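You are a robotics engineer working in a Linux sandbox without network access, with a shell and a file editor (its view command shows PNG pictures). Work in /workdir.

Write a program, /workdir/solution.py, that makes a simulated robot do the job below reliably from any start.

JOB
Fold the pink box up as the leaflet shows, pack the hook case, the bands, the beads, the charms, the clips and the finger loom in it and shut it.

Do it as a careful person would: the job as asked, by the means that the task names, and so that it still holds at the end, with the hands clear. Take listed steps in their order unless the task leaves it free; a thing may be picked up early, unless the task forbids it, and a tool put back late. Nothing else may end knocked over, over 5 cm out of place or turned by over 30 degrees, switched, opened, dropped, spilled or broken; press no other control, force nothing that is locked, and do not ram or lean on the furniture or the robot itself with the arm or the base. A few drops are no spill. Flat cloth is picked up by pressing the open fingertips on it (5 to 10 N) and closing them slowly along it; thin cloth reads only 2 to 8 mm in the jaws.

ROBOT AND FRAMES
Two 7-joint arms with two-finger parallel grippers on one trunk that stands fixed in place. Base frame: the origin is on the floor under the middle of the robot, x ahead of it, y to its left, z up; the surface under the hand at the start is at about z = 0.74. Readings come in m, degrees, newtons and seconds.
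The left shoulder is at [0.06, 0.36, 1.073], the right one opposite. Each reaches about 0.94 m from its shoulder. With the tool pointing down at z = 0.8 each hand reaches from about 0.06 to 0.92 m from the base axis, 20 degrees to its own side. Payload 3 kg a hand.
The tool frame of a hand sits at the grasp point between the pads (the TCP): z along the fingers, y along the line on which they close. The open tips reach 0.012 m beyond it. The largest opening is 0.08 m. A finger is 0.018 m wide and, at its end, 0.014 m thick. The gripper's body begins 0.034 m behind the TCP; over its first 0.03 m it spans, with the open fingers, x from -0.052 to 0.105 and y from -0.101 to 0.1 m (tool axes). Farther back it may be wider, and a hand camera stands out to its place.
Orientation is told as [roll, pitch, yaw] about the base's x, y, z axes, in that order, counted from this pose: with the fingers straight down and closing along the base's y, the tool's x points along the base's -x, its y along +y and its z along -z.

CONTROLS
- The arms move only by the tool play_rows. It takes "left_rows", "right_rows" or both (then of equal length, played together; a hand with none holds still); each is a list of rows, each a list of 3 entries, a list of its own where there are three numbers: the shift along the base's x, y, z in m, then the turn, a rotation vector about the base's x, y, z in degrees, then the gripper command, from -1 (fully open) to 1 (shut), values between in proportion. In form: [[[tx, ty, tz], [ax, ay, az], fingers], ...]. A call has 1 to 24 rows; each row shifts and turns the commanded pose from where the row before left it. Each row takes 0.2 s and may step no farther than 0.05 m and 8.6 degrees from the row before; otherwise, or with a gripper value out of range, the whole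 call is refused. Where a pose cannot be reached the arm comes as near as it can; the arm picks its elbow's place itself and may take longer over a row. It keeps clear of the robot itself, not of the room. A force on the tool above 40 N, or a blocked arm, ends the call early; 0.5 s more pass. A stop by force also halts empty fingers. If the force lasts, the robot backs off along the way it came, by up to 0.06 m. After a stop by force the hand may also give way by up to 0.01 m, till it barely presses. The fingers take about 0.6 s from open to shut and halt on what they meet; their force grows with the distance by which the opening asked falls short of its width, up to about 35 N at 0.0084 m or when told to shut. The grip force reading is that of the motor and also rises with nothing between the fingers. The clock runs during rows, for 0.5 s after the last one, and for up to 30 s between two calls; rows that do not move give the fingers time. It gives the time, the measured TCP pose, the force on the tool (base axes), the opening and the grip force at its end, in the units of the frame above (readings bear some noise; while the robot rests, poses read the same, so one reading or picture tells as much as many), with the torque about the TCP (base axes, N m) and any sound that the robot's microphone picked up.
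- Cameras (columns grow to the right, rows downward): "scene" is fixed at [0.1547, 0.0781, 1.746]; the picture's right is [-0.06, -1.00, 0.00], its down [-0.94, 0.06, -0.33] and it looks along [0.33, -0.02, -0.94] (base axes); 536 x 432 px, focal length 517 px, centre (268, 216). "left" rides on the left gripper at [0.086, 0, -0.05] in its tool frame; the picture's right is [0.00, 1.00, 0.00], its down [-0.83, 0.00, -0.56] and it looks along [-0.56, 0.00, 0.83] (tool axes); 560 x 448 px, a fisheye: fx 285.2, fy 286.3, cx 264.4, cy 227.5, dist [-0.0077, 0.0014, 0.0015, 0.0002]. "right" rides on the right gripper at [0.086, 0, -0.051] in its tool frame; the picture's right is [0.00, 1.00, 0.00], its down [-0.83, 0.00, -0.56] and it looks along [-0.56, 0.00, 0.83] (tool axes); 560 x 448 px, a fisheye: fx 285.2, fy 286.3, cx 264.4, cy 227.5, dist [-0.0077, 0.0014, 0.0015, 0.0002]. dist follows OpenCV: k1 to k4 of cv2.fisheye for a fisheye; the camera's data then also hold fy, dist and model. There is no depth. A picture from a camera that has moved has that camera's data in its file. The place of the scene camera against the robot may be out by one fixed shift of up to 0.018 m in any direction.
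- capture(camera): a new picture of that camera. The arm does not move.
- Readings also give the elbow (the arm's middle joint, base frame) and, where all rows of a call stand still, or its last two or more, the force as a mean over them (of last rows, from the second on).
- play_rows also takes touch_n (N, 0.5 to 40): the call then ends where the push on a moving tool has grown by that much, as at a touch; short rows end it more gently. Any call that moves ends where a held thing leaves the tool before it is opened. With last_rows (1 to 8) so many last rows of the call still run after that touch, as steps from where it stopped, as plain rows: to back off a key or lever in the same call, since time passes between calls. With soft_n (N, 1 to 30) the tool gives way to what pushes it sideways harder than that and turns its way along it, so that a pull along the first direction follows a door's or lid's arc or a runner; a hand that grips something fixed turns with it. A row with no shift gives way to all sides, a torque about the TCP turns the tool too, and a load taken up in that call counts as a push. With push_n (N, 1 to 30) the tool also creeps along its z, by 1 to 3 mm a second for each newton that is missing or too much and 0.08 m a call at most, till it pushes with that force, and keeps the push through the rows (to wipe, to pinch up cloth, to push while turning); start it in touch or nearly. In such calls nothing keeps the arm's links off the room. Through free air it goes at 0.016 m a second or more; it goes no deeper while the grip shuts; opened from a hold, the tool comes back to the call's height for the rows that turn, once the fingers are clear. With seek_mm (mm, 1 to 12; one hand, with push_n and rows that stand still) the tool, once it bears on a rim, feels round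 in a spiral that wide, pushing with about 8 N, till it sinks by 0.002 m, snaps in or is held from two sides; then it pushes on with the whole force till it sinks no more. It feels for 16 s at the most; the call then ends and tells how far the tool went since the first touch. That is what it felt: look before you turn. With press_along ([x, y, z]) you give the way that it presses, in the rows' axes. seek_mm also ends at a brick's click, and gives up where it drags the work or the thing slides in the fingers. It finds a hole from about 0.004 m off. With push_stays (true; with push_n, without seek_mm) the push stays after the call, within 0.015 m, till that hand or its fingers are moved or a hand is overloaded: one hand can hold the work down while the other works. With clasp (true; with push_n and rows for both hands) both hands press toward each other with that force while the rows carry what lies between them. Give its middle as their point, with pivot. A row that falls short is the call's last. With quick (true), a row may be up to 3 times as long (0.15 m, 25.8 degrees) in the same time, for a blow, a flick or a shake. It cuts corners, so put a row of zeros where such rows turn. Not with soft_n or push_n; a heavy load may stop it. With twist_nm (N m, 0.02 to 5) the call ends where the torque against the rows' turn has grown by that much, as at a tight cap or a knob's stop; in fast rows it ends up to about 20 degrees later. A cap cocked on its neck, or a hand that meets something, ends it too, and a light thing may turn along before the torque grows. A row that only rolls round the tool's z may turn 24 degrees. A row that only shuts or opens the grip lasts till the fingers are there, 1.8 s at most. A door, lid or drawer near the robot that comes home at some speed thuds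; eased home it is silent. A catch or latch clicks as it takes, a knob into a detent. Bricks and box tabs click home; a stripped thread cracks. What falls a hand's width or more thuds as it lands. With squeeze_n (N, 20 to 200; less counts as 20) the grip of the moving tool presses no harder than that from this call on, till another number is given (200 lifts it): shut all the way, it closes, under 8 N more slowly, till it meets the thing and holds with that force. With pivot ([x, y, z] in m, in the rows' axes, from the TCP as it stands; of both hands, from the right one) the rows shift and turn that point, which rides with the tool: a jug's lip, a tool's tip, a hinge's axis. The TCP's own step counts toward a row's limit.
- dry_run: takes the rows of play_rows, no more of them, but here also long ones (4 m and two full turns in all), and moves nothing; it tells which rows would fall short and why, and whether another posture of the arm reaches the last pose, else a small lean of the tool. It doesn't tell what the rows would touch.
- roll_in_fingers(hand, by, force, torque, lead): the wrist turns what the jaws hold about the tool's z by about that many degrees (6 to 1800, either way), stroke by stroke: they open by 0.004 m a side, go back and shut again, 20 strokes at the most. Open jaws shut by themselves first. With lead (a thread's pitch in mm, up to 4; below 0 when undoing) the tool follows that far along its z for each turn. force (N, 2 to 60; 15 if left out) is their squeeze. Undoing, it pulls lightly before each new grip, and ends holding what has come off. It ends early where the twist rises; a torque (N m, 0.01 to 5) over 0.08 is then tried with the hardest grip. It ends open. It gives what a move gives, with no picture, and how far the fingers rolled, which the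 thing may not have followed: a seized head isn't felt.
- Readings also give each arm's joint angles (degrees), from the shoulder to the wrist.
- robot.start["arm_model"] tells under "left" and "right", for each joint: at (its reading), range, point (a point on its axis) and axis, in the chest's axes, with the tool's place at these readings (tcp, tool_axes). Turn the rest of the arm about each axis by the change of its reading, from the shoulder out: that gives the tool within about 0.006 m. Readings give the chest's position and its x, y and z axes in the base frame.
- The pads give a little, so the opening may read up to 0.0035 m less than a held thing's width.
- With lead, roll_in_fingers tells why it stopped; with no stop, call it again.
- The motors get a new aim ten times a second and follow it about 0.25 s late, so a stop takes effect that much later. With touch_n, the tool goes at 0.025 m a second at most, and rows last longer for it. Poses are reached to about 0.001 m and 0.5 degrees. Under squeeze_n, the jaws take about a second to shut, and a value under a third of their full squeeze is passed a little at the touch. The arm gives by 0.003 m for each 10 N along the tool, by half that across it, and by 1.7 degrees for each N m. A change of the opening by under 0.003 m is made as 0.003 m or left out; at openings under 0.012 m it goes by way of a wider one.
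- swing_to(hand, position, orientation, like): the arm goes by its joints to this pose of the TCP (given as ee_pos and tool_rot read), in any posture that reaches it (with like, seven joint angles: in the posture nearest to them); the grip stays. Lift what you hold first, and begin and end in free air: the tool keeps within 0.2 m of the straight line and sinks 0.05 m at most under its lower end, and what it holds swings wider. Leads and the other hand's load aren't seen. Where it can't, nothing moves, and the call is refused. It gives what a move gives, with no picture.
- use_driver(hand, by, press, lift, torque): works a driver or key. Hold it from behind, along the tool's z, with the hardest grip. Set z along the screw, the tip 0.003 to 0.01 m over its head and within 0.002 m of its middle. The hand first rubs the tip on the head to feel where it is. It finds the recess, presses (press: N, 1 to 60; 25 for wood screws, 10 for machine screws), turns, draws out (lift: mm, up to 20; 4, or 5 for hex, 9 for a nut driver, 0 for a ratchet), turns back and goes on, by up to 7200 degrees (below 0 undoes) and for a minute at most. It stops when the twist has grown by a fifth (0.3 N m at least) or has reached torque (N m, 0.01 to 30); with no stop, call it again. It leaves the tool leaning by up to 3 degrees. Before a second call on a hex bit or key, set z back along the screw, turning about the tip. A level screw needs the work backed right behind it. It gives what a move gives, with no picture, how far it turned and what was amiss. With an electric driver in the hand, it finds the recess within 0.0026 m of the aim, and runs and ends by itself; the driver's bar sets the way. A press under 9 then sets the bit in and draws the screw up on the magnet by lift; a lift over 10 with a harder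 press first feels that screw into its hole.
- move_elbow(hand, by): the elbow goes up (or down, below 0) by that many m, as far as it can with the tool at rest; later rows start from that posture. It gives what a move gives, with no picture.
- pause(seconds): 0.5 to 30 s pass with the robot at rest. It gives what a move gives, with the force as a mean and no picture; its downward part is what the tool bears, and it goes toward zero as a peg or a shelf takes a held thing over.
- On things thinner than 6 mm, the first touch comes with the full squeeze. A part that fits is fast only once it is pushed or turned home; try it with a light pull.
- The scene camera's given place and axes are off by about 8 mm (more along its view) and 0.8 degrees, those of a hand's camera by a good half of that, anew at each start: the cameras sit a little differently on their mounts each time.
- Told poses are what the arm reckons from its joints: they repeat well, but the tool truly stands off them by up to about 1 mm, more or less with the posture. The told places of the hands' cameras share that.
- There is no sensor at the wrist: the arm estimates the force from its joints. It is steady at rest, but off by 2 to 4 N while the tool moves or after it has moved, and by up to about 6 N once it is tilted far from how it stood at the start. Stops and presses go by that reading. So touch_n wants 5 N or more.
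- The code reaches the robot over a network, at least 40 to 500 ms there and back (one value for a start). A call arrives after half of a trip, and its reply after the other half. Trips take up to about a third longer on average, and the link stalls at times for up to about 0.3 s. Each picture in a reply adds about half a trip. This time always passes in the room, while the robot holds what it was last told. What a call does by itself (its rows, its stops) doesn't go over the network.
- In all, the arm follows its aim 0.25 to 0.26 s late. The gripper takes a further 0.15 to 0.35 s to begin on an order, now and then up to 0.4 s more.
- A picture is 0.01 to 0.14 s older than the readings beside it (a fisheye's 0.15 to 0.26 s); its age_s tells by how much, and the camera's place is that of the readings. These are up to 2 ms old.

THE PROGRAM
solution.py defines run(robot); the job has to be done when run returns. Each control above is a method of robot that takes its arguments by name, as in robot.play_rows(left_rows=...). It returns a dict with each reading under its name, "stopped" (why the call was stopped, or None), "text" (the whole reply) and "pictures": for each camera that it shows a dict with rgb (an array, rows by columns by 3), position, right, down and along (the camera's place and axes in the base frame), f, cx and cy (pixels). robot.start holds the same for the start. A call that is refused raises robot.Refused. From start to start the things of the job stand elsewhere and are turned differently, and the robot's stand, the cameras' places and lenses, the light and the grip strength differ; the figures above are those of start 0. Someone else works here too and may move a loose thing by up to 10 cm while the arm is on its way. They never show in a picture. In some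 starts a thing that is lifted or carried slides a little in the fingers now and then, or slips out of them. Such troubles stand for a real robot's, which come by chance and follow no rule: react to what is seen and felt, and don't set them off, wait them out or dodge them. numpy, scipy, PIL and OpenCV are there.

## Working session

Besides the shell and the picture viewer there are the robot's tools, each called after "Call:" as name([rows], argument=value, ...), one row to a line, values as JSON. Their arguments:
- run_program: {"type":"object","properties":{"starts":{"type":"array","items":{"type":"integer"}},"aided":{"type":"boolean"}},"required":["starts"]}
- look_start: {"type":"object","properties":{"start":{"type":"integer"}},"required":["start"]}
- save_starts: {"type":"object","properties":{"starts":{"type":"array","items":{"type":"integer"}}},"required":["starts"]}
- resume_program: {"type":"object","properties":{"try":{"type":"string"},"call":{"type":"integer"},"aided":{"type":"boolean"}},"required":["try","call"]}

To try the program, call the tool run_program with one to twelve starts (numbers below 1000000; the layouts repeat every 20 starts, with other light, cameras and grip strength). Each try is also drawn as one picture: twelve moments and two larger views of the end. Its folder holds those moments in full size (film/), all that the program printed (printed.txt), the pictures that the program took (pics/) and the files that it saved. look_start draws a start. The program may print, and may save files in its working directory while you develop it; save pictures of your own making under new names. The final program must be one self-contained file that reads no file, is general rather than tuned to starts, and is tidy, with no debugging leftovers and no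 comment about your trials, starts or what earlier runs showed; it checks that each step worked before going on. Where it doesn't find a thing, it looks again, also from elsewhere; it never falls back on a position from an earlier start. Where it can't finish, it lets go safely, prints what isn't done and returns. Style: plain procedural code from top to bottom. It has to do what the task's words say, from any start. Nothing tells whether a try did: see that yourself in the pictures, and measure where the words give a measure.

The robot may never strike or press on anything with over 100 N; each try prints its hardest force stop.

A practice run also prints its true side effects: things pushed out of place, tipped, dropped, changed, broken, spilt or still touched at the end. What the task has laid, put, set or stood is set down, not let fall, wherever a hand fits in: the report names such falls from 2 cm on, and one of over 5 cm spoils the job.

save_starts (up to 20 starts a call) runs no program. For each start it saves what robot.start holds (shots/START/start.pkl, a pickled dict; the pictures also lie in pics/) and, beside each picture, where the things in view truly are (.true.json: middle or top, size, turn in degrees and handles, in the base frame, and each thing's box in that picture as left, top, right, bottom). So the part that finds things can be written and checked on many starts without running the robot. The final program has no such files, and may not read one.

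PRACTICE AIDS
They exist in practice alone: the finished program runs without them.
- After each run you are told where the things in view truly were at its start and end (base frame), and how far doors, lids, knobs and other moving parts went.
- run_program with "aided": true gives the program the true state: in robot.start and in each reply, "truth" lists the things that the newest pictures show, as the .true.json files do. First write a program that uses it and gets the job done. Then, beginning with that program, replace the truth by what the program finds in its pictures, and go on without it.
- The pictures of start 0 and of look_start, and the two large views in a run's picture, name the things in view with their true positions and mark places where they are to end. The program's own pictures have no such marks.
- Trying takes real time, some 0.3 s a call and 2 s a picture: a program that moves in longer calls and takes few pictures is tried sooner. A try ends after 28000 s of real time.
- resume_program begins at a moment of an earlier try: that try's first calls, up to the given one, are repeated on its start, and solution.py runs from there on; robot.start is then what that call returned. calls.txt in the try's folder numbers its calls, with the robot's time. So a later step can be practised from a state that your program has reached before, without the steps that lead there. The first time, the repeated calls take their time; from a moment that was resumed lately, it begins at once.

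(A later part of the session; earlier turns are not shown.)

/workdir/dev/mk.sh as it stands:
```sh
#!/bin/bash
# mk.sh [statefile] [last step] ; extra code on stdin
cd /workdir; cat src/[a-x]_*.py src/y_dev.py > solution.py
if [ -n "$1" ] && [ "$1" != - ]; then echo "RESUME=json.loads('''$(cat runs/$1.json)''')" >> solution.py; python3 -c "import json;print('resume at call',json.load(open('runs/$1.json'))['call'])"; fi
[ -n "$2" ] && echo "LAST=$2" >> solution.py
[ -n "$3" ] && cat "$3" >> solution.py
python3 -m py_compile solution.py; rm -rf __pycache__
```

Call:
run_program(starts=[400,401,402,403,404,405,406,407,408,409])

```text
start 400: the program ran to its end; ended at 703 s after 400 calls; force stops 0; side effects: none; picture: runs/092_start400/film.png
truly, at the start (base frame, m): pink box middle [0.547, -0.035, 0.741], turned -3.0 degrees; hook case middle [0.468, -0.328, 0.748], turned 177.0 degrees; pink box inside top [0.547, -0.034, 0.743], turned -3.0 degrees; bands middle [0.43, 0.358, 0.75], turned -51.0 degrees; beads middle [0.73, 0.337, 0.75], turned 147.0 degrees; charms middle [0.5, 0.336, 0.75], turned 171.0 degrees; clips middle [0.497, -0.255, 0.748], turned -115.0 degrees; finger loom middle [0.58, -0.271, 0.751], turned -18.0 degrees; pink box inner wall middle [0.538, -0.184, 0.741], turned to 0.0 degrees (shut 90.0, open 0.0); pink box wall top middle [0.54, -0.157, 0.741], turned to -0.0 degrees (shut 90.0, open 0.0); pink box front wall middle [0.541, -0.13, 0.741], turned to -0.0 degrees (shut 90.0, open 0.0); pink box left front ear middle [0.436, -0.126, 0.741], turned to -0.0 degrees (shut 90.0, open 0.0); pink box right front ear middle [0.646, -0.139, 0.741], turned to -0.0 degrees (shut 90.0, open 0.0); pink box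 left side middle [0.442, -0.029, 0.741], turned to -0.0 degrees (shut 90.0, open 0.0); pink box lid flap middle [0.563, 0.235, 0.741], turned to 0.0 degrees (shut 90.0, open 0.0); pink box right side middle [0.652, -0.042, 0.741], turned to -0.0 degrees (shut 90.0, open 0.0)
truly, at the end (base frame, m): pink box middle [0.537, -0.116, 0.741], turned 0.0 degrees; pink box inside top [0.537, -0.114, 0.743], turned 0.0 degrees; pink box wall top middle [0.537, -0.184, 0.789], turned to 89.1 degrees (shut 90.0, open 0.0); pink box front wall middle [0.537, -0.187, 0.765], turned to 89.4 degrees (shut 90.0, open 0.0); pink box inner wall middle [0.537, -0.18, 0.765], turned to 90.0 degrees (shut 90.0, open 0.0); pink box lid flap middle [0.537, -0.176, 0.768], turned to 86.5 degrees (shut 90.0, open 0.0); pink box left side middle [0.455, -0.115, 0.765], turned to 89.3 degrees (shut 90.0, open 0.0); pink box left lid wing middle [0.461, -0.111, 0.77], turned to 92.5 degrees (shut 90.0, open 0.0); pink box lid middle [0.537, -0.108, 0.788], turned to 93.1 degrees (shut 90.0, open 0.0); pink box right side middle [0.619, -0.116, 0.765], turned to 89.3 degrees (shut 90.0, open 0.0); pink box left back ear middle [0.482, -0.047, 0.765], turned to 89.4 degrees (shut 90.0, open 0.0); pink box back wall middle [0.537, -0.043, 0.765], turned to 87.3 degrees (shut 90.0, open 0.0)
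truly, parts that move: pink box inner wall turns from 90 (shut) to 0 (open) degrees: 0 at the start, 0 to 108.9 on the way, 90 at the end; pink box wall top turns from 90 (shut) to 0 (open) degrees: -0 at the start, -0.3 to 97.7 on the way, 89.1 at the end; pink box front wall turns from 90 (shut) to 0 (open) degrees: -0 at the start, -0 to 91.1 on the way, 89.4 at the end; pink box left front ear turns from 90 (shut) to 0 (open) degrees: -0 at the start, -29.3 to 150.2 on the way, 89.6 at the end; pink box right front ear turns from 90 (shut) to 0 (open) degrees: -0 at the start, -18.1 to 147.5 on the way, 89.6 at the end; pink box left side turns from 90 (shut) to 0 (open) degrees: -0 at the start, -0 to 148.9 on the way, 89.3 at the end; pink box lid flap turns from 90 (shut) to 0 (open) degrees: 0 at the start, 0 to 100.6 on the way, 86.5 at the end; pink box right side turns from 90 (shut) to 0 (open) degrees: -0 at the start, -0 to 144.5 on the way, 89.3 at the end
The box is folded, packed and shut.

start 401: the program ran to its end; ended at 824 s after 425 calls; force stops 0; side effects: none; picture: runs/092_start401/film.png
truly, at the start (base frame, m): pink box middle [0.514, 0.048, 0.741], turned 20.0 degrees; hook case middle [0.696, -0.258, 0.748], turned -22.0 degrees; pink box inside top [0.514, 0.049, 0.743], turned 20.0 degrees; bands middle [0.698, 0.399, 0.75], turned -14.0 degrees; beads middle [0.507, 0.392, 0.75], turned 28.0 degrees; charms middle [0.427, 0.419, 0.75], turned 111.0 degrees; clips middle [0.545, -0.273, 0.748], turned -117.0 degrees; finger loom middle [0.578, -0.182, 0.751], turned 114.0 degrees; pink box inner wall middle [0.566, -0.092, 0.741], turned to 0.0 degrees (shut 90.0, open 0.0); pink box wall top middle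 [0.557, -0.067, 0.741], turned to -0.0 degrees (shut 90.0, open 0.0); pink box right lid wing middle [0.538, 0.257, 0.741], turned to 0.0 degrees (shut 90.0, open 0.0); pink box front wall middle [0.548, -0.042, 0.741], turned to -0.0 degrees (shut 90.0, open 0.0); pink box right front ear middle [0.647, -0.007, 0.741], turned to -0.0 degrees (shut 90.0, open 0.0); pink box lid flap middle [0.42, 0.301, 0.741], turned to 0.0 degrees (shut 90.0, open 0.0); pink box lid middle [0.45, 0.221, 0.741], turned to -0.0 degrees (shut 90.0, open 0.0); pink box left front ear middle [0.45, -0.08, 0.741], turned to -0.0 degrees (shut 90.0, open 0.0)
truly, at the end (base frame, m): pink box middle [0.539, -0.12, 0.741], turned 0.0 degrees; pink box inside top [0.539, -0.119, 0.743], turned 0.0 degrees; pink box wall top middle [0.539, -0.189, 0.789], turned to 88.6 degrees (shut 90.0, open 0.0); pink box front wall middle [0.539, -0.192, 0.765], turned to 89.4 degrees (shut 90.0, open 0.0); pink box inner wall middle [0.539, -0.185, 0.765], turned to 90.5 degrees (shut 90.0, open 0.0); pink box lid flap middle [0.539, -0.181, 0.768], turned to 86.4 degrees (shut 90.0, open 0.0); pink box left side middle [0.457, -0.12, 0.765], turned to 89.3 degrees (shut 90.0, open 0.0); pink box left lid wing middle [0.462, -0.116, 0.77], turned to 92.5 degrees (shut 90.0, open 0.0); pink box lid middle [0.539, -0.113, 0.788], turned to 93.2 degrees (shut 90.0, open 0.0); pink box right side middle [0.621, -0.121, 0.765], turned to 89.3 degrees (shut 90.0, open 0.0); pink box left back ear middle [0.483, -0.052, 0.765], turned to 89.5 degrees (shut 90.0, open 0.0); pink box back wall middle [0.539, -0.048, 0.765], turned to 87.4 degrees (shut 90.0, open 0.0)
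truly, parts that move: pink box inner wall turns from 90 (shut) to 0 (open) degrees: 0 at the start, 0 to 107.6 on the way, 90.5 at the end; pink box wall top turns from 90 (shut) to 0 (open) degrees: -0 at the start, -0.3 to 98.1 on the way, 88.6 at the end; pink box right lid wing turns from 90 (shut) to 0 (open) degrees: 0 at the start, 0 to 165.5 on the way, 94.1 at the end; pink box front wall turns from 90 (shut) to 0 (open) degrees: -0 at the start, -0.1 to 91.3 on the way, 89.4 at the end; pink box right front ear turns from 90 (shut) to 0 (open) degrees: -0 at the start, -22.5 to 145.1 on the way, 89.6 at the end; pink box lid flap turns from 90 (shut) to 0 (open) degrees: 0 at the start, 0 to 104.3 on the way, 86.4 at the end; pink box lid turns from 90 (shut) to 0 (open) degrees: -0 at the start, -0.1 to 93.2 on the way, 93.2 at the end; pink box left front ear turns from 90 (shut) to 0 (open) degrees: -0 at the start, -26.1 to 148 on the way, 89.6 at the end
The box is folded, packed and shut.

start 402: the program ran to its end; ended at 828 s after 393 calls; force stops 0; side effects: none; picture: runs/092_start402/film.png
truly, at the start (base frame, m): pink box middle [0.435, -0.028, 0.741], turned 5.0 degrees; hook case middle [0.502, -0.383, 0.748], turned -13.0 degrees; pink box inside top [0.434, -0.026, 0.743], turned 5.0 degrees; bands middle [0.314, 0.225, 0.75], turned -45.0 degrees; beads middle [0.484, 0.33, 0.75], turned -19.0 degrees; charms middle [0.604, 0.226, 0.75], turned 70.0 degrees; clips middle [0.367, -0.353, 0.748], turned -118.0 degrees; finger loom middle [0.435, -0.311, 0.751], turned -40.0 degrees; pink box right lid wing middle [0.513, 0.168, 0.741], turned to 0.0 degrees (shut 90.0, open 0.0); pink box right back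 ear middle [0.531, 0.076, 0.741], turned to 0.0 degrees (shut 90.0, open 0.0); pink box inner wall middle [0.447, -0.176, 0.741], turned to 0.0 degrees (shut 90.0, open 0.0); pink box wall top middle [0.445, -0.149, 0.741], turned to -0.0 degrees (shut 90.0, open 0.0); pink box lid middle [0.419, 0.157, 0.741], turned to -0.0 degrees (shut 90.0, open 0.0); pink box front wall middle [0.443, -0.123, 0.741], turned to -0.0 degrees (shut 90.0, open 0.0); pink box back wall middle [0.426, 0.067, 0.741], turned to -0.0 degrees (shut 90.0, open 0.0); pink box right side middle [0.539, -0.019, 0.741], turned to -0.0 degrees (shut 90.0, open 0.0)
truly, at the end (base frame, m): pink box middle [0.44, -0.115, 0.741], turned 0.0 degrees; pink box inside top [0.44, -0.113, 0.743], turned 0.0 degrees; pink box wall top middle [0.44, -0.184, 0.789], turned to 88.8 degrees (shut 90.0, open 0.0); pink box front wall middle [0.44, -0.187, 0.765], turned to 89.4 degrees (shut 90.0, open 0.0); pink box inner wall middle [0.44, -0.18, 0.765], turned to 90.3 degrees (shut 90.0, open 0.0); pink box lid flap middle [0.44, -0.175, 0.767], turned to 86.1 degrees (shut 90.0, open 0.0); pink box lid middle [0.44, -0.108, 0.787], turned to 93.5 degrees (shut 90.0, open 0.0); pink box right side middle [0.522, -0.115, 0.765], turned to 89.3 degrees (shut 90.0, open 0.0); pink box left lid wing middle [0.364, -0.11, 0.77], turned to 92.9 degrees (shut 90.0, open 0.0); pink box left side middle [0.358, -0.115, 0.765], turned to 89.3 degrees (shut 90.0, open 0.0); leaflet middle [0.721, -0.151, 0.873], turned -101.0 degrees; pink box back wall middle [0.44, -0.042, 0.765], turned to 87.4 degrees (shut 90.0, open 0.0); pink box left back ear middle [0.385, -0.046, 0.765], turned to 89.4 degrees (shut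 90.0, open 0.0)
truly, parts that move: pink box right lid wing turns from 90 (shut) to 0 (open) degrees: 0 at the start, 0 to 164.5 on the way, 93.1 at the end; pink box right back ear turns from 90 (shut) to 0 (open) degrees: 0 at the start, -24.8 to 160.3 on the way, 89.4 at the end; pink box inner wall turns from 90 (shut) to 0 (open) degrees: 0 at the start, 0 to 106.8 on the way, 90.3 at the end; pink box wall top turns from 90 (shut) to 0 (open) degrees: -0 at the start, -0.3 to 98.3 on the way, 88.8 at the end; pink box lid turns from 90 (shut) to 0 (open) degrees: -0 at the start, -0.4 to 93.5 on the way, 93.5 at the end; pink box front wall turns from 90 (shut) to 0 (open) degrees: -0 at the start, -0 to 90.9 on the way, 89.4 at the end; pink box back wall turns from 90 (shut) to 0 (open) degrees: -0 at the start, -1.4 to 90.6 on the way, 87.4 at the end; pink box right side turns from 90 (shut) to 0 (open) degrees: -0 at the start, -0 to 146.9 on the way, 89.3 at the end
The box is folded, packed and shut.

start 403: the program ran to its end; ended at 731 s after 429 calls; force stops 0; side effects: none; picture: runs/092_start403/film.png
truly, at the start (base frame, m): pink box middle [0.563, 0.233, 0.741], turned -165.0 degrees; hook case middle [0.688, -0.105, 0.748], turned -14.0 degrees; pink box inside top [0.564, 0.232, 0.743], turned -165.0 degrees; bands middle [0.489, 0.464, 0.75], turned 57.0 degrees; beads middle [0.41, 0.478, 0.75], turned 60.0 degrees; charms middle [0.456, 0.547, 0.75], turned -90.0 degrees; clips middle [0.432, -0.197, 0.748], turned -146.0 degrees; finger loom middle [0.428, 0.015, 0.751], turned 159.0 degrees; pink box right lid wing middle [0.521, 0.027, 0.741], turned to 0.0 degrees (shut 90.0, open 0.0); pink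 box right back ear middle [0.487, 0.114, 0.741], turned to 0.0 degrees (shut 90.0, open 0.0); pink box lid middle [0.612, 0.054, 0.741], turned to 0.0 degrees (shut 90.0, open 0.0); pink box back wall middle [0.588, 0.141, 0.741], turned to -0.0 degrees (shut 90.0, open 0.0); pink box lid flap middle [0.634, -0.028, 0.741], turned to 0.0 degrees (shut 90.0, open 0.0); pink box right side middle [0.462, 0.206, 0.741], turned to -0.0 degrees (shut 90.0, open 0.0); pink box inner wall middle [0.525, 0.377, 0.741], turned to 0.0 degrees (shut 90.0, open 0.0); pink box right front ear middle [0.437, 0.3, 0.741], turned to -0.0 degrees (shut 90.0, open 0.0)
truly, at the end (base frame, m): pink box middle [0.485, 0.116, 0.741], turned -179.0 degrees; pink box inside top [0.485, 0.115, 0.743], turned -179.0 degrees; pink box wall top middle [0.484, 0.185, 0.789], turned to 88.1 degrees (shut 90.0, open 0.0); pink box front wall middle [0.484, 0.188, 0.765], turned to 89.4 degrees (shut 90.0, open 0.0); pink box inner wall middle [0.484, 0.181, 0.766], turned to 91.1 degrees (shut 90.0, open 0.0); pink box lid middle [0.485, 0.109, 0.787], turned to 94.0 degrees (shut 90.0, open 0.0); pink box right side middle [0.403, 0.115, 0.765], turned to 89.4 degrees (shut 90.0, open 0.0); pink box right lid wing middle [0.409, 0.111, 0.769], turned to 92.3 degrees (shut 90.0, open 0.0); pink box left side middle [0.567, 0.118, 0.765], turned to 89.4 degrees (shut 90.0, open 0.0); pink box back wall middle [0.486, 0.044, 0.765], turned to 87.4 degrees (shut 90.0, open 0.0); leaflet middle [0.843, 0.227, 0.873], turned -77.0 degrees
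truly, parts that move: pink box right lid wing turns from 90 (shut) to 0 (open) degrees: 0 at the start, 0 to 164.3 on the way, 92.3 at the end; pink box right back ear turns from 90 (shut) to 0 (open) degrees: 0 at the start, -27.8 to 161.1 on the way, 89.5 at the end; pink box lid turns from 90 (shut) to 0 (open) degrees: 0 at the start, -0.1 to 94 on the way, 94 at the end; pink box back wall turns from 90 (shut) to 0 (open) degrees: -0 at the start, -0.2 to 90.6 on the way, 87.4 at the end; pink box lid flap turns from 90 (shut) to 0 (open) degrees: 0 at the start, 0 to 101 on the way, 85.7 at the end; pink box right side turns from 90 (shut) to 0 (open) degrees: -0 at the start, -0 to 148.3 on the way, 89.4 at the end; pink box inner wall turns from 90 (shut) to 0 (open) degrees: 0 at the start, 0 to 107 on the way, 91.1 at the end; pink box right front ear turns from 90 (shut) to 0 (open) degrees: -0 at the start, -27.8 to 148.7 on the way, 89.6 at the end
The left arm keeps its posture.
The box is folded, packed and shut.

start 404: the program ran to its end; ended at 745 s after 429 calls; force stops 0; side effects: none; picture: runs/092_start404/film.png
truly, at the start (base frame, m): pink box middle [0.613, -0.043, 0.741], turned 1.0 degrees; hook case middle [0.611, -0.378, 0.748], turned -31.0 degrees; pink box inside top [0.613, -0.041, 0.743], turned 1.0 degrees; bands middle [0.606, 0.394, 0.75], turned 0.0 degrees; beads middle [0.71, 0.258, 0.75], turned -158.0 degrees; charms middle [0.503, 0.26, 0.75], turned -152.0 degrees; clips middle [0.519, -0.261, 0.748], turned -126.0 degrees; finger loom middle [0.516, -0.342, 0.751], turned -174.0 degrees; pink box left lid wing middle [0.514, 0.143, 0.741], turned to 0.0 degrees (shut 90.0, open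 0.0); pink box lid middle [0.609, 0.142, 0.741], turned to -0.0 degrees (shut 90.0, open 0.0); pink box lid flap middle [0.607, 0.227, 0.741], turned to 0.0 degrees (shut 90.0, open 0.0); pink box left back ear middle [0.506, 0.049, 0.741], turned to 0.0 degrees (shut 90.0, open 0.0); pink box back wall middle [0.611, 0.052, 0.741], turned to -0.0 degrees (shut 90.0, open 0.0); pink box right lid wing middle [0.704, 0.147, 0.741], turned to 0.0 degrees (shut 90.0, open 0.0); pink box left side middle [0.508, -0.046, 0.741], turned to -0.0 degrees (shut 90.0, open 0.0); pink box right back ear middle [0.716, 0.054, 0.741], turned to 0.0 degrees (shut 90.0, open 0.0)
truly, at the end (base frame, m): pink box middle [0.585, -0.12, 0.741], turned -1.0 degrees; pink box inside top [0.585, -0.118, 0.743], turned -1.0 degrees; pink box wall top middle [0.584, -0.188, 0.789], turned to 84.9 degrees (shut 90.0, open 0.0); pink box front wall middle [0.584, -0.192, 0.765], turned to 89.4 degrees (shut 90.0, open 0.0); pink box inner wall middle [0.584, -0.185, 0.766], turned to 94.2 degrees (shut 90.0, open 0.0); pink box lid flap middle [0.584, -0.18, 0.769], turned to 86.7 degrees (shut 90.0, open 0.0); pink box left side middle [0.503, -0.119, 0.765], turned to 89.2 degrees (shut 90.0, open 0.0); pink box left lid wing middle [0.508, -0.115, 0.77], turned to 90.8 degrees (shut 90.0, open 0.0); pink box lid middle [0.585, -0.113, 0.788], turned to 92.9 degrees (shut 90.0, open 0.0); pink box left back ear middle [0.53, -0.051, 0.765], turned to 89.5 degrees (shut 90.0, open 0.0); pink box right side middle [0.666, -0.121, 0.765], turned to 89.2 degrees (shut 90.0, open 0.0); pink box back wall middle [0.585, -0.047, 0.765], turned to 87.3 degrees (shut 90.0, open 0.0)
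truly, parts that move: pink box left lid wing turns from 90 (shut) to 0 (open) degrees: 0 at the start, 0 to 161.3 on the way, 90.8 at the end; pink box lid turns from 90 (shut) to 0 (open) degrees: -0 at the start, -0.1 to 92.9 on the way, 92.9 at the end; pink box lid flap turns from 90 (shut) to 0 (open) degrees: 0 at the start, 0 to 101 on the way, 86.7 at the end; pink box left back ear turns from 90 (shut) to 0 (open) degrees: 0 at the start, -27.6 to 160.9 on the way, 89.5 at the end; pink box back wall turns from 90 (shut) to 0 (open) degrees: -0 at the start, -0.3 to 90.6 on the way, 87.3 at the end; pink box right lid wing turns from 90 (shut) to 0 (open) degrees: 0 at the start, 0 to 165.4 on the way, 92.5 at the end; pink box left side turns from 90 (shut) to 0 (open) degrees: -0 at the start, -0 to 147.8 on the way, 89.2 at the end; pink box right back ear turns from 90 (shut) to 0 (open) degrees: 0 at the start, -21.2 to 161.8 on the way, 89.5 at the end
The box is folded, packed and shut.

start 405: the program ran to its end; ended at 712 s after 410 calls; force stops 0; side effects: none; picture: runs/092_start405/film.png
truly, at the start (base frame, m): pink box middle [0.622, -0.101, 0.741], turned -1.0 degrees; hook case middle [0.565, -0.417, 0.748], turned 8.0 degrees; pink box inside top [0.622, -0.099, 0.743], turned -1.0 degrees; bands middle [0.429, 0.265, 0.75], turned 73.0 degrees; beads middle [0.542, 0.288, 0.75], turned -100.0 degrees; charms middle [0.757, 0.229, 0.75], turned 68.0 degrees; clips middle [0.435, -0.313, 0.748], turned -107.0 degrees; finger loom middle [0.573, -0.319, 0.751], turned 43.0 degrees; pink box left lid wing middle [0.531, 0.089, 0.741], turned to 0.0 degrees (shut 90.0, open 0.0); pink box inner wall middle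 [0.62, -0.25, 0.741], turned to 0.0 degrees (shut 90.0, open 0.0); pink box wall top middle [0.62, -0.223, 0.741], turned to -0.0 degrees (shut 90.0, open 0.0); pink box lid flap middle [0.627, 0.17, 0.741], turned to 0.0 degrees (shut 90.0, open 0.0); pink box front wall middle [0.621, -0.196, 0.741], turned to -0.0 degrees (shut 90.0, open 0.0); pink box lid middle [0.625, 0.084, 0.741], turned to -0.0 degrees (shut 90.0, open 0.0); pink box left front ear middle [0.516, -0.197, 0.741], turned to -0.0 degrees (shut 90.0, open 0.0); pink box left back ear middle [0.519, -0.005, 0.741], turned to 0.0 degrees (shut 90.0, open 0.0)
truly, at the end (base frame, m): pink box middle [0.538, -0.119, 0.741], turned 0.0 degrees; pink box inside top [0.538, -0.117, 0.743], turned 0.0 degrees; bands middle [0.492, -0.154, 0.753], turned 72.0 degrees; pink box wall top middle [0.538, -0.187, 0.789], turned to 88.4 degrees (shut 90.0, open 0.0); pink box front wall middle [0.538, -0.191, 0.765], turned to 89.4 degrees (shut 90.0, open 0.0); pink box inner wall middle [0.538, -0.184, 0.766], turned to 90.8 degrees (shut 90.0, open 0.0); pink box lid flap middle [0.538, -0.179, 0.77], turned to 87.0 degrees (shut 90.0, open 0.0); pink box left side middle [0.457, -0.119, 0.765], turned to 89.2 degrees (shut 90.0, open 0.0); pink box left lid wing middle [0.462, -0.114, 0.771], turned to 91.8 degrees (shut 90.0, open 0.0); pink box lid middle [0.538, -0.112, 0.789], turned to 92.6 degrees (shut 90.0, open 0.0); pink box right side middle [0.62, -0.119, 0.765], turned to 89.2 degrees (shut 90.0, open 0.0); pink box left back ear middle [0.483, -0.05, 0.765], turned to 89.4 degrees (shut 90.0, open 0.0); pink box back wall middle [0.539, -0.046, 0.765], turned to 87.3 degrees (shut 90.0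, open 0.0)
truly, parts that move: pink box left lid wing turns from 90 (shut) to 0 (open) degrees: 0 at the start, 0 to 163 on the way, 91.8 at the end; pink box inner wall turns from 90 (shut) to 0 (open) degrees: 0 at the start, 0 to 109.3 on the way, 90.8 at the end; pink box wall top turns from 90 (shut) to 0 (open) degrees: -0 at the start, -0.3 to 97.6 on the way, 88.4 at the end; pink box lid flap turns from 90 (shut) to 0 (open) degrees: 0 at the start, 0 to 106.2 on the way, 87 at the end; pink box front wall turns from 90 (shut) to 0 (open) degrees: -0 at the start, -0 to 91 on the way, 89.4 at the end; pink box lid turns from 90 (shut) to 0 (open) degrees: -0 at the start, -0.1 to 92.6 on the way, 92.6 at the end; pink box left front ear turns from 90 (shut) to 0 (open) degrees: -0 at the start, -26.3 to 149.6 on the way, 89.6 at the end; pink box left back ear turns from 90 (shut) to 0 (open) degrees: 0 at the start, -26.7 to 160.5 on the way, 89.4 at the end
The box is folded, packed and shut.

start 406: the program ran to its end; ended at 696 s after 406 calls; force stops 0; side effects: none; picture: runs/092_start406/film.png
truly, at the start (base frame, m): pink box middle [0.369, 0.067, 0.741], turned -16.0 degrees; hook case middle [0.54, -0.113, 0.748], turned -123.0 degrees; pink box inside top [0.369, 0.069, 0.743], turned -16.0 degrees; bands middle [0.581, 0.491, 0.75], turned 32.0 degrees; beads middle [0.382, 0.446, 0.75], turned -19.0 degrees; charms middle [0.458, 0.495, 0.75], turned 23.0 degrees; clips middle [0.434, -0.182, 0.748], turned 75.0 degrees; finger loom middle [0.352, -0.252, 0.751], turned -109.0 degrees; pink box lid flap middle [0.443, 0.328, 0.741], turned to 0.0 degrees (shut 90.0, open 0.0); pink box lid middle [0.419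, 0.246, 0.741], turned to 0.0 degrees (shut 90.0, open 0.0); pink box left lid wing middle [0.329, 0.274, 0.741], turned to 0.0 degrees (shut 90.0, open 0.0); pink box right lid wing middle [0.511, 0.223, 0.741], turned to 0.0 degrees (shut 90.0, open 0.0); pink box right front ear middle [0.443, -0.055, 0.741], turned to -0.0 degrees (shut 90.0, open 0.0); pink box front wall middle [0.343, -0.024, 0.741], turned to -0.0 degrees (shut 90.0, open 0.0); pink box wall top middle [0.335, -0.05, 0.741], turned to -0.0 degrees (shut 90.0, open 0.0); pink box inner wall middle [0.328, -0.076, 0.741], turned to 0.0 degrees (shut 90.0, open 0.0)
truly, at the end (base frame, m): pink box middle [0.44, -0.114, 0.741], turned 0.0 degrees; pink box inside top [0.44, -0.112, 0.743], turned 0.0 degrees; pink box wall top middle [0.44, -0.183, 0.789], turned to 88.8 degrees (shut 90.0, open 0.0); pink box front wall middle [0.44, -0.186, 0.765], turned to 89.4 degrees (shut 90.0, open 0.0); pink box lid flap middle [0.44, -0.174, 0.766], turned to 85.6 degrees (shut 90.0, open 0.0); pink box lid middle [0.44, -0.107, 0.787], turned to 94.1 degrees (shut 90.0, open 0.0); pink box right side middle [0.522, -0.114, 0.765], turned to 89.5 degrees (shut 90.0, open 0.0); pink box left side middle [0.358, -0.114, 0.765], turned to 89.5 degrees (shut 90.0, open 0.0); pink box left lid wing middle [0.364, -0.109, 0.769], turned to 94.9 degrees (shut 90.0, open 0.0); leaflet middle [0.706, 0.177, 0.873], turned -96.0 degrees; pink box back wall middle [0.44, -0.041, 0.765], turned to 87.4 degrees (shut 90.0, open 0.0); pink box left back ear middle [0.385, -0.045, 0.765], turned to 89.5 degrees (shut 90.0, open 0.0)
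truly, parts that move: pink box lid flap turns from 90 (shut) to 0 (open) degrees: 0 at the start, 0 to 101.6 on the way, 85.6 at the end; pink box lid turns from 90 (shut) to 0 (open) degrees: 0 at the start, 0 to 94.1 on the way, 94.1 at the end; pink box left lid wing turns from 90 (shut) to 0 (open) degrees: 0 at the start, 0 to 169.2 on the way, 94.9 at the end; pink box right lid wing turns from 90 (shut) to 0 (open) degrees: 0 at the start, 0 to 169 on the way, 95.4 at the end; pink box right front ear turns from 90 (shut) to 0 (open) degrees: -0 at the start, -26.7 to 146.2 on the way, 89.6 at the end; pink box front wall turns from 90 (shut) to 0 (open) degrees: -0 at the start, -0.2 to 90.8 on the way, 89.4 at the end; pink box wall top turns from 90 (shut) to 0 (open) degrees: -0 at the start, -0.3 to 98.3 on the way, 88.8 at the end; pink box inner wall turns from 90 (shut) to 0 (open) degrees: 0 at the start, 0 to 107 on the way, 90.3 at the end
The box is folded, packed and shut.

start 407: the program ran to its end; ended at 608 s after 344 calls; force stops 1, the hardest at 40 N; side effects: none; picture: runs/092_start407/film.png
truly, at the start (base frame, m): pink box middle [0.417, -0.03, 0.741], turned -7.0 degrees; hook case middle [0.51, -0.269, 0.748], turned 162.0 degrees; pink box inside top [0.418, -0.028, 0.743], turned -7.0 degrees; bands middle [0.278, 0.28, 0.75], turned 161.0 degrees; beads middle [0.457, 0.384, 0.75], turned -170.0 degrees; charms middle [0.366, 0.335, 0.75], turned -110.0 degrees; clips middle [0.28, -0.238, 0.748], turned 170.0 degrees; finger loom middle [0.356, -0.253, 0.751], turned 25.0 degrees; pink box lid flap middle [0.448, 0.239, 0.741], turned to 0.0 degrees (shut 90.0, open 0.0); pink box right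 lid wing middle [0.533, 0.146, 0.741], turned to 0.0 degrees (shut 90.0, open 0.0); leaflet middle [0.765, 0.106, 0.873], turned -99.0 degrees; pink box lid middle [0.439, 0.154, 0.741], turned to -0.0 degrees (shut 90.0, open 0.0); pink box right front ear middle [0.511, -0.139, 0.741], turned to -0.0 degrees (shut 90.0, open 0.0); pink box inner wall middle [0.4, -0.177, 0.741], turned to 0.0 degrees (shut 90.0, open 0.0); pink box wall top middle [0.403, -0.151, 0.741], turned to -0.0 degrees (shut 90.0, open 0.0); pink box front wall middle [0.407, -0.124, 0.741], turned to -0.0 degrees (shut 90.0, open 0.0)
truly, at the end (base frame, m): pink box middle [0.439, -0.112, 0.741], turned 0.0 degrees; hook case middle [0.48, -0.339, 0.748], turned 180.0 degrees; pink box inside top [0.439, -0.111, 0.743], turned 0.0 degrees; bands middle [0.286, 0.273, 0.75], turned 168.0 degrees; beads middle [0.457, 0.384, 0.75], turned -170.0 degrees; charms middle [0.487, -0.144, 0.753], turned -116.0 degrees; clips middle [0.28, -0.238, 0.748], turned 170.0 degrees; finger loom middle [0.44, -0.419, 0.751], turned 0.0 degrees; pink box wall top middle [0.439, -0.181, 0.789], turned to 88.7 degrees (shut 90.0, open 0.0); pink box front wall middle [0.439, -0.184, 0.765], turned to 89.4 degrees (shut 90.0, open 0.0); pink box inner wall middle [0.439, -0.177, 0.765], turned to 90.4 degrees (shut 90.0, open 0.0); pink box lid flap middle [0.439, 0.153, 0.755], turned to 44.1 degrees (shut 90.0, open 0.0); pink box right side middle [0.521, -0.113, 0.765], turned to 89.1 degrees (shut 90.0, open 0.0); pink box left side middle [0.357, -0.112, 0.765], turned to 89.3 degrees (shut 90.0, open 0.0); pink box right lid wing middle [0.515, 0.076, 0.759], turned to 91.9 degrees (shut 90.0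, open 0.0); pink box left lid wing middle [0.363, 0.076, 0.759], turned to 93.4 degrees (shut 90.0, open 0.0)
truly, parts that move: pink box lid flap turns from 90 (shut) to 0 (open) degrees: 0 at the start, 0 to 88.9 on the way, 44.1 at the end; pink box right lid wing turns from 90 (shut) to 0 (open) degrees: 0 at the start, 0 to 162.4 on the way, 91.9 at the end; pink box lid turns from 90 (shut) to 0 (open) degrees: -0 at the start, -0 to 0.2 on the way, -0 at the end; pink box right front ear turns from 90 (shut) to 0 (open) degrees: -0 at the start, -25 to 147.6 on the way, 89.6 at the end; pink box inner wall turns from 90 (shut) to 0 (open) degrees: 0 at the start, 0 to 108.9 on the way, 90.4 at the end; pink box wall top turns from 90 (shut) to 0 (open) degrees: -0 at the start, -0.2 to 98.2 on the way, 88.7 at the end; pink box front wall turns from 90 (shut) to 0 (open) degrees: -0 at the start, -0 to 90.8 on the way, 89.4 at the end; pink box right back ear turns from 90 (shut) to 0 (open) degrees: 0 at the start, -25.4 to 161 on the way, 91.2 at the end
Trying again: a hand ran into something.
Stopped: the bands cannot be picked up. Not done: packing, shutting the lid.

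start 408: the program ran to its end; ended at 1204 s after 726 calls; force stops 0; side effects: none; picture: runs/092_start408/film.png
truly, at the start (base frame, m): pink box middle [0.604, -0.026, 0.741], turned -16.0 degrees; hook case middle [0.732, -0.243, 0.748], turned -72.0 degrees; pink box inside top [0.605, -0.024, 0.743], turned -16.0 degrees; bands middle [0.444, 0.082, 0.75], turned 131.0 degrees; beads middle [0.495, 0.386, 0.75], turned 154.0 degrees; charms middle [0.553, 0.284, 0.75], turned -47.0 degrees; clips middle [0.494, -0.248, 0.748], turned -36.0 degrees; finger loom middle [0.421, -0.082, 0.751], turned 52.0 degrees; pink box lid flap middle [0.678, 0.235, 0.741], turned to 0.0 degrees (shut 90.0, open 0.0); pink box left lid wing middle [0.564, 0.181, 0.741], turned to 0.0 degrees (shut 90.0, open 0.0); pink box inner wall middle [0.564, -0.169, 0.741], turned to 0.0 degrees (shut 90.0, open 0.0); pink box right front ear middle [0.679, -0.148, 0.741], turned to -0.0 degrees (shut 90.0, open 0.0); pink box lid middle [0.654, 0.152, 0.741], turned to 0.0 degrees (shut 90.0, open 0.0); pink box wall top middle [0.571, -0.143, 0.741], turned to -0.0 degrees (shut 90.0, open 0.0); pink box front wall middle [0.578, -0.118, 0.741], turned to -0.0 degrees (shut 90.0, open 0.0); pink box right lid wing middle [0.746, 0.13, 0.741], turned to 0.0 degrees (shut 90.0, open 0.0)
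truly, at the end (base frame, m): pink box middle [0.535, -0.114, 0.741], turned -1.0 degrees; hook case middle [0.679, -0.301, 0.748], turned 180.0 degrees; pink box inside top [0.535, -0.113, 0.743], turned -1.0 degrees; bands middle [0.492, -0.137, 0.753], turned 142.0 degrees; beads middle [0.537, -0.144, 0.753], turned 150.0 degrees; charms middle [0.586, -0.148, 0.753], turned -44.0 degrees; clips middle [0.504, -0.341, 0.748], turned -38.0 degrees; finger loom middle [0.575, -0.096, 0.754], turned 0.0 degrees; pink box wall top middle [0.534, -0.183, 0.789], turned to 88.3 degrees (shut 90.0, open 0.0); pink box front wall middle [0.534, -0.186, 0.765], turned to 89.4 degrees (shut 90.0, open 0.0); pink box inner wall middle [0.535, -0.179, 0.766], turned to 90.8 degrees (shut 90.0, open 0.0); pink box right front ear middle [0.587, -0.183, 0.765], turned to 89.6 degrees (shut 90.0, open 0.0); pink box lid flap middle [0.538, 0.151, 0.755], turned to 44.0 degrees (shut 90.0, open 0.0); pink box left side middle [0.453, -0.114, 0.765], turned to 89.3 degrees (shut 90.0, open 0.0); pink box left lid wing middle [0.461, 0.075, 0.759], turned to 93.2 degrees (shut 90.0, open 0.0); pink box right side middle [0.617, -0.115, 0.765], turned to 89.1 degrees (shut 90.0, open 0.0)
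truly, parts that move: pink box lid flap turns from 90 (shut) to 0 (open) degrees: 0 at the start, 0 to 89.1 on the way, 44 at the end; pink box left lid wing turns from 90 (shut) to 0 (open) degrees: 0 at the start, 0 to 164 on the way, 93.2 at the end; pink box inner wall turns from 90 (shut) to 0 (open) degrees: 0 at the start, 0 to 108.7 on the way, 90.8 at the end; pink box right front ear turns from 90 (shut) to 0 (open) degrees: -0 at the start, -21.1 to 150.1 on the way, 89.6 at the end; pink box lid turns from 90 (shut) to 0 (open) degrees: 0 at the start, -0.1 to 0.2 on the way, -0 at the end; pink box wall top turns from 90 (shut) to 0 (open) degrees: -0 at the start, -0.3 to 98 on the way, 88.3 at the end; pink box front wall turns from 90 (shut) to 0 (open) degrees: -0 at the start, -0.1 to 91.2 on the way, 89.4 at the end; pink box right lid wing turns from 90 (shut) to 0 (open) degrees: 0 at the start, 0 to 161.6 on the way, 91.7 at the end
Stopped: the things are not all in the box. Not done: packing, shutting the lid.

start 409: the program ran to its end; ended at 765 s after 411 calls; force stops 0; side effects: none; picture: runs/092_start409/film.png
truly, at the start (base frame, m): pink box middle [0.469, 0.052, 0.741], turned 2.0 degrees; hook case middle [0.499, -0.255, 0.748], turned -94.0 degrees; pink box inside top [0.469, 0.053, 0.743], turned 2.0 degrees; bands middle [0.357, 0.462, 0.75], turned 56.0 degrees; beads middle [0.456, 0.556, 0.75], turned 76.0 degrees; charms middle [0.465, 0.417, 0.75], turned -15.0 degrees; clips middle [0.311, -0.136, 0.748], turned -26.0 degrees; finger loom middle [0.425, -0.198, 0.751], turned -59.0 degrees; pink box inner wall middle [0.474, -0.097, 0.741], turned to 0.0 degrees (shut 90.0, open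 0.0); pink box wall top middle [0.473, -0.07, 0.741], turned to -0.0 degrees (shut 90.0, open 0.0); pink box front wall middle [0.472, -0.044, 0.741], turned to -0.0 degrees (shut 90.0, open 0.0); pink box right front ear middle [0.577, -0.042, 0.741], turned to -0.0 degrees (shut 90.0, open 0.0); pink box left front ear middle [0.367, -0.049, 0.741], turned to -0.0 degrees (shut 90.0, open 0.0); pink box right side middle [0.574, 0.055, 0.741], turned to -0.0 degrees (shut 90.0, open 0.0); pink box left side middle [0.364, 0.048, 0.741], turned to -0.0 degrees (shut 90.0, open 0.0); pink box back wall middle [0.465, 0.147, 0.741], turned to -0.0 degrees (shut 90.0, open 0.0)
truly, at the end (base frame, m): pink box middle [0.442, -0.114, 0.741], turned 0.0 degrees; pink box inside top [0.442, -0.112, 0.743], turned 0.0 degrees; pink box wall top middle [0.442, -0.182, 0.789], turned to 88.9 degrees (shut 90.0, open 0.0); pink box front wall middle [0.442, -0.185, 0.765], turned to 89.4 degrees (shut 90.0, open 0.0); pink box lid flap middle [0.442, -0.174, 0.77], turned to 87.1 degrees (shut 90.0, open 0.0); pink box lid middle [0.442, -0.106, 0.789], turned to 92.5 degrees (shut 90.0, open 0.0); pink box right lid wing middle [0.519, -0.11, 0.771], turned to 91.0 degrees (shut 90.0, open 0.0); pink box right side middle [0.524, -0.114, 0.765], turned to 89.2 degrees (shut 90.0, open 0.0); pink box left lid wing middle [0.366, -0.109, 0.771], turned to 92.3 degrees (shut 90.0, open 0.0); pink box left side middle [0.36, -0.113, 0.765], turned to 89.2 degrees (shut 90.0, open 0.0); pink box back wall middle [0.443, -0.041, 0.765], turned to 87.3 degrees (shut 90.0, open 0.0); pink box left back ear middle [0.387, -0.045, 0.765], turned to 89.4 degrees (shut 90.0, open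 0.0); leaflet middle [0.823, 0.163, 0.873], turned -106.0 degrees
truly, parts that move: pink box inner wall turns from 90 (shut) to 0 (open) degrees: 0 at the start, 0 to 104.7 on the way, 90.2 at the end; pink box wall top turns from 90 (shut) to 0 (open) degrees: -0 at the start, -0.3 to 98.3 on the way, 88.9 at the end; pink box front wall turns from 90 (shut) to 0 (open) degrees: -0 at the start, -0 to 90.9 on the way, 89.4 at the end; pink box right front ear turns from 90 (shut) to 0 (open) degrees: -0 at the start, -23.1 to 145.9 on the way, 89.6 at the end; pink box left front ear turns from 90 (shut) to 0 (open) degrees: -0 at the start, -26.4 to 148.2 on the way, 89.6 at the end; pink box right side turns from 90 (shut) to 0 (open) degrees: -0 at the start, -0 to 146.4 on the way, 89.2 at the end; pink box left side turns from 90 (shut) to 0 (open) degrees: -0 at the start, -0 to 147.6 on the way, 89.2 at the end; pink box back wall turns from 90 (shut) to 0 (open) degrees: -0 at the start, -0.2 to 90.6 on the way, 87.3 at the end
The box is folded, packed and shut.
```

```bash
cd /workdir; cp solution.py dev/sol_v1.py; sed -n 1,5p runs/092_start407/calls.txt | cut -c1-300; grep -n -E "short|reach|limit|stop" runs/092_start407/calls.txt | tail -30 | cut -c1-260; tail -70 runs/092_start407/calls.txt | cut -c1-150 | head -45
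```

```text
1 3.6 s swing_to
2 7.1 s swing_to
3 9.0 s play_rows
4 9.2 s capture
5 9.5 s capture
275 517.7 s play_rows
276 518.9 s play_rows
277 520.4 s play_rows
278 522.1 s play_rows
279 524.2 s play_rows
280 528.0 s play_rows
281 528.1 s capture
282 530.0 s play_rows
283 530.9 s play_rows
284 532.3 s play_rows
285 534.0 s play_rows
286 534.2 s capture
287 535.7 s play_rows
288 536.7 s play_rows
289 538.1 s play_rows
290 540.0 s play_rows
291 540.2 s capture
292 541.6 s play_rows
293 542.7 s play_rows
294 544.1 s play_rows
295 545.8 s play_rows
296 546.0 s capture
297 548.3 s play_rows
298 549.6 s play_rows
299 551.1 s play_rows
300 553.4 s play_rows
301 555.3 s play_rows
302 555.5 s capture
303 557.0 s play_rows
304 558.0 s play_rows
305 559.0 s play_rows
306 560.7 s play_rows
307 560.9 s capture
308 562.3 s play_rows
309 563.6 s play_rows
310 564.5 s play_rows
311 566.2 s play_rows
312 566.4 s capture
313 567.8 s play_rows
314 568.9 s play_rows
315 569.8 s play_rows
316 571.5 s play_rows
317 571.7 s capture
318 574.1 s play_rows
319 575.3 s play_rows
```

```bash
cd /workdir; dev/mk.sh; ls runs/092_start408/pics | grep png | tail -90 | tr '\n' ' '; ls runs/092_start407/pics | grep png | tail -24 | tr '\n' ' '
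```

```text
508_right.png 510_right.png 519_right.png 520_left.png 522_right.png 523_left.png 525_right.png 529_right.png 531_right.png 541_right.png 542_left.png 544_right.png 545_left.png 547_right.png 551_right.png 553_right.png 562_right.png 563_left.png 566_right.png 567_left.png 569_right.png 573_right.png 575_right.png 584_right.png 585_left.png 587_right.png 588_left.png 590_right.png 594_right.png 596_right.png 606_right.png 607_left.png 609_right.png 610_left.png 612_right.png 616_right.png 618_right.png 629_right.png 630_left.png 632_right.png 634_left.png 636_right.png 640_right.png 642_right.png 651_right.png 652_left.png 654_right.png 655_left.png 657_right.png 661_right.png 663_right.png 673_right.png 674_left.png 676_right.png 677_left.png 679_right.png 683_right.png 685_right.png 694_right.png 695_left.png 697_right.png 698_left.png 700_right.png 704_right.png 706_right.png 716_right.png 717_left.png 719_right.png 720_left.png 722_right.png 726_right.png 728_right.png 737_right.png 738_left.png 740_right.png 741_left.png 743_right.png 747_right.png 750_right.png 759_right.png 760_left.png 762_right.png 763_left.png 765_right.png 769_right.png 771_right.png 780_right.png 781_left.png 783_right.png 784_left.png 229_left.png 236_right.png 237_left.png 259_right.png 260_left.png 283_right.png 284_left.png 303_right.png 304_left.png 308_left.png 312_left.png 314_left.png 324_left.png 330_left.png 335_left.png 340_left.png 346_left.png 352_left.png 357_left.png 362_left.png 369_left.png 375_left.png 380_left.png 385_left.png 
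```

Call:
run_program(starts=[407,408], aided=true)

```text
start 407: the program ran to its end; ended at 617 s after 345 calls; force stops 1, the hardest at 40 N; side effects: none; picture: runs/093_start407/film.png
truly, at the start (base frame, m): pink box middle [0.417, -0.03, 0.741], turned -7.0 degrees; hook case middle [0.51, -0.269, 0.748], turned 162.0 degrees; pink box inside top [0.418, -0.028, 0.743], turned -7.0 degrees; bands middle [0.278, 0.28, 0.75], turned 161.0 degrees; beads middle [0.457, 0.384, 0.75], turned -170.0 degrees; charms middle [0.366, 0.335, 0.75], turned -110.0 degrees; clips middle [0.28, -0.238, 0.748], turned 170.0 degrees; finger loom middle [0.356, -0.253, 0.751], turned 25.0 degrees; pink box lid flap middle [0.448, 0.239, 0.741], turned to 0.0 degrees (shut 90.0, open 0.0); pink box right lid wing middle [0.533, 0.146, 0.741], turned to 0.0 degrees (shut 90.0, open 0.0); leaflet middle [0.765, 0.106, 0.873], turned -99.0 degrees; pink box lid middle [0.439, 0.154, 0.741], turned to -0.0 degrees (shut 90.0, open 0.0); pink box right front ear middle [0.511, -0.139, 0.741], turned to -0.0 degrees (shut 90.0, open 0.0); pink box inner wall middle [0.4, -0.177, 0.741], turned to 0.0 degrees (shut 90.0, open 0.0); pink box wall top middle [0.403, -0.151, 0.741], turned to -0.0 degrees (shut 90.0, open 0.0); pink box front wall middle [0.407, -0.124, 0.741], turned to -0.0 degrees (shut 90.0, open 0.0)
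truly, at the end (base frame, m): pink box middle [0.44, -0.118, 0.742], turned 0.0 degrees; hook case middle [0.48, -0.341, 0.748], turned 180.0 degrees; pink box inside top [0.44, -0.116, 0.743], turned 0.0 degrees; bands middle [0.282, 0.273, 0.75], turned 166.0 degrees; beads middle [0.457, 0.384, 0.75], turned -170.0 degrees; charms middle [0.487, -0.147, 0.753], turned -110.0 degrees; clips middle [0.28, -0.238, 0.748], turned 170.0 degrees; finger loom middle [0.44, -0.419, 0.751], turned 0.0 degrees; pink box wall top middle [0.439, -0.186, 0.789], turned to 88.8 degrees (shut 90.0, open 0.0); pink box front wall middle [0.439, -0.19, 0.765], turned to 89.4 degrees (shut 90.0, open 0.0); pink box inner wall middle [0.439, -0.182, 0.765], turned to 90.3 degrees (shut 90.0, open 0.0); pink box lid flap middle [0.442, 0.148, 0.755], turned to 44.0 degrees (shut 90.0, open 0.0); pink box right side middle [0.522, -0.118, 0.765], turned to 89.1 degrees (shut 90.0, open 0.0); pink box left side middle [0.358, -0.117, 0.765], turned to 89.2 degrees (shut 90.0, open 0.0); pink box right lid wing middle [0.518, 0.07, 0.759], turned to 92.3 degrees (shut 90.0, open 0.0); pink box left lid wing middle [0.366, 0.071, 0.759], turned to 94.3 degrees (shut 90.0, open 0.0)
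truly, parts that move: pink box lid flap turns from 90 (shut) to 0 (open) degrees: 0 at the start, 0 to 89.2 on the way, 44 at the end; pink box right lid wing turns from 90 (shut) to 0 (open) degrees: 0 at the start, 0 to 163 on the way, 92.3 at the end; pink box lid turns from 90 (shut) to 0 (open) degrees: -0 at the start, -0.1 to 0.3 on the way, 0 at the end; pink box right front ear turns from 90 (shut) to 0 (open) degrees: -0 at the start, -25.6 to 146.3 on the way, 89.6 at the end; pink box inner wall turns from 90 (shut) to 0 (open) degrees: 0 at the start, 0 to 108.2 on the way, 90.3 at the end; pink box wall top turns from 90 (shut) to 0 (open) degrees: -0 at the start, -0.3 to 97.4 on the way, 88.8 at the end; pink box front wall turns from 90 (shut) to 0 (open) degrees: -0 at the start, -0.1 to 90.7 on the way, 89.4 at the end; pink box right back ear turns from 90 (shut) to 0 (open) degrees: 0 at the start, -26 to 163.6 on the way, 92.1 at the end
Trying again: a hand ran into something.
Stopped: the bands cannot be picked up. Not done: packing, shutting the lid.

start 408: the program ran to its end; ended at 858 s after 479 calls; force stops 0; side effects: none; picture: runs/093_start408/film.png
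truly, at the start (base frame, m): pink box middle [0.604, -0.026, 0.741], turned -16.0 degrees; hook case middle [0.732, -0.243, 0.748], turned -72.0 degrees; pink box inside top [0.605, -0.024, 0.743], turned -16.0 degrees; bands middle [0.444, 0.082, 0.75], turned 131.0 degrees; beads middle [0.495, 0.386, 0.75], turned 154.0 degrees; charms middle [0.553, 0.284, 0.75], turned -47.0 degrees; clips middle [0.494, -0.248, 0.748], turned -36.0 degrees; finger loom middle [0.421, -0.082, 0.751], turned 52.0 degrees; pink box lid flap middle [0.678, 0.235, 0.741], turned to 0.0 degrees (shut 90.0, open 0.0); pink box left lid wing middle [0.564, 0.181, 0.741], turned to 0.0 degrees (shut 90.0, open 0.0); pink box inner wall middle [0.564, -0.169, 0.741], turned to 0.0 degrees (shut 90.0, open 0.0); pink box right front ear middle [0.679, -0.148, 0.741], turned to -0.0 degrees (shut 90.0, open 0.0); pink box lid middle [0.654, 0.152, 0.741], turned to 0.0 degrees (shut 90.0, open 0.0); pink box wall top middle [0.571, -0.143, 0.741], turned to -0.0 degrees (shut 90.0, open 0.0); pink box front wall middle [0.578, -0.118, 0.741], turned to -0.0 degrees (shut 90.0, open 0.0); pink box right lid wing middle [0.746, 0.13, 0.741], turned to 0.0 degrees (shut 90.0, open 0.0)
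truly, at the end (base frame, m): pink box middle [0.539, -0.115, 0.741], turned -1.0 degrees; pink box inside top [0.539, -0.114, 0.743], turned -1.0 degrees; pink box wall top middle [0.537, -0.184, 0.789], turned to 88.8 degrees (shut 90.0, open 0.0); pink box front wall middle [0.537, -0.187, 0.765], turned to 89.4 degrees (shut 90.0, open 0.0); pink box inner wall middle [0.538, -0.18, 0.765], turned to 90.3 degrees (shut 90.0, open 0.0); pink box lid flap middle [0.538, -0.175, 0.766], turned to 85.6 degrees (shut 90.0, open 0.0); pink box left side middle [0.457, -0.114, 0.765], turned to 89.4 degrees (shut 90.0, open 0.0); pink box left lid wing middle [0.463, -0.11, 0.769], turned to 93.1 degrees (shut 90.0, open 0.0); pink box lid middle [0.539, -0.108, 0.787], turned to 94.1 degrees (shut 90.0, open 0.0); pink box right side middle [0.62, -0.116, 0.765], turned to 89.4 degrees (shut 90.0, open 0.0); pink box left back ear middle [0.484, -0.046, 0.765], turned to 89.5 degrees (shut 90.0, open 0.0); pink box back wall middle [0.54, -0.043, 0.765], turned to 87.4 degrees (shut 90.0, open 0.0)
truly, parts that move: pink box lid flap turns from 90 (shut) to 0 (open) degrees: 0 at the start, 0 to 102.3 on the way, 85.6 at the end; pink box left lid wing turns from 90 (shut) to 0 (open) degrees: 0 at the start, 0 to 165.9 on the way, 93.1 at the end; pink box inner wall turns from 90 (shut) to 0 (open) degrees: 0 at the start, 0 to 107.2 on the way, 90.3 at the end; pink box right front ear turns from 90 (shut) to 0 (open) degrees: -0 at the start, -22.8 to 146.7 on the way, 89.6 at the end; pink box lid turns from 90 (shut) to 0 (open) degrees: 0 at the start, 0 to 94.1 on the way, 94.1 at the end; pink box wall top turns from 90 (shut) to 0 (open) degrees: -0 at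 the start, -0.3 to 98.3 on the way, 88.8 at the end; pink box front wall turns from 90 (shut) to 0 (open) degrees: -0 at the start, -0 to 90.8 on the way, 89.4 at the end; pink box right lid wing turns from 90 (shut) to 0 (open) degrees: 0 at the start, 0 to 161.9 on the way, 91.6 at the end
The box is folded, packed and shut.
```

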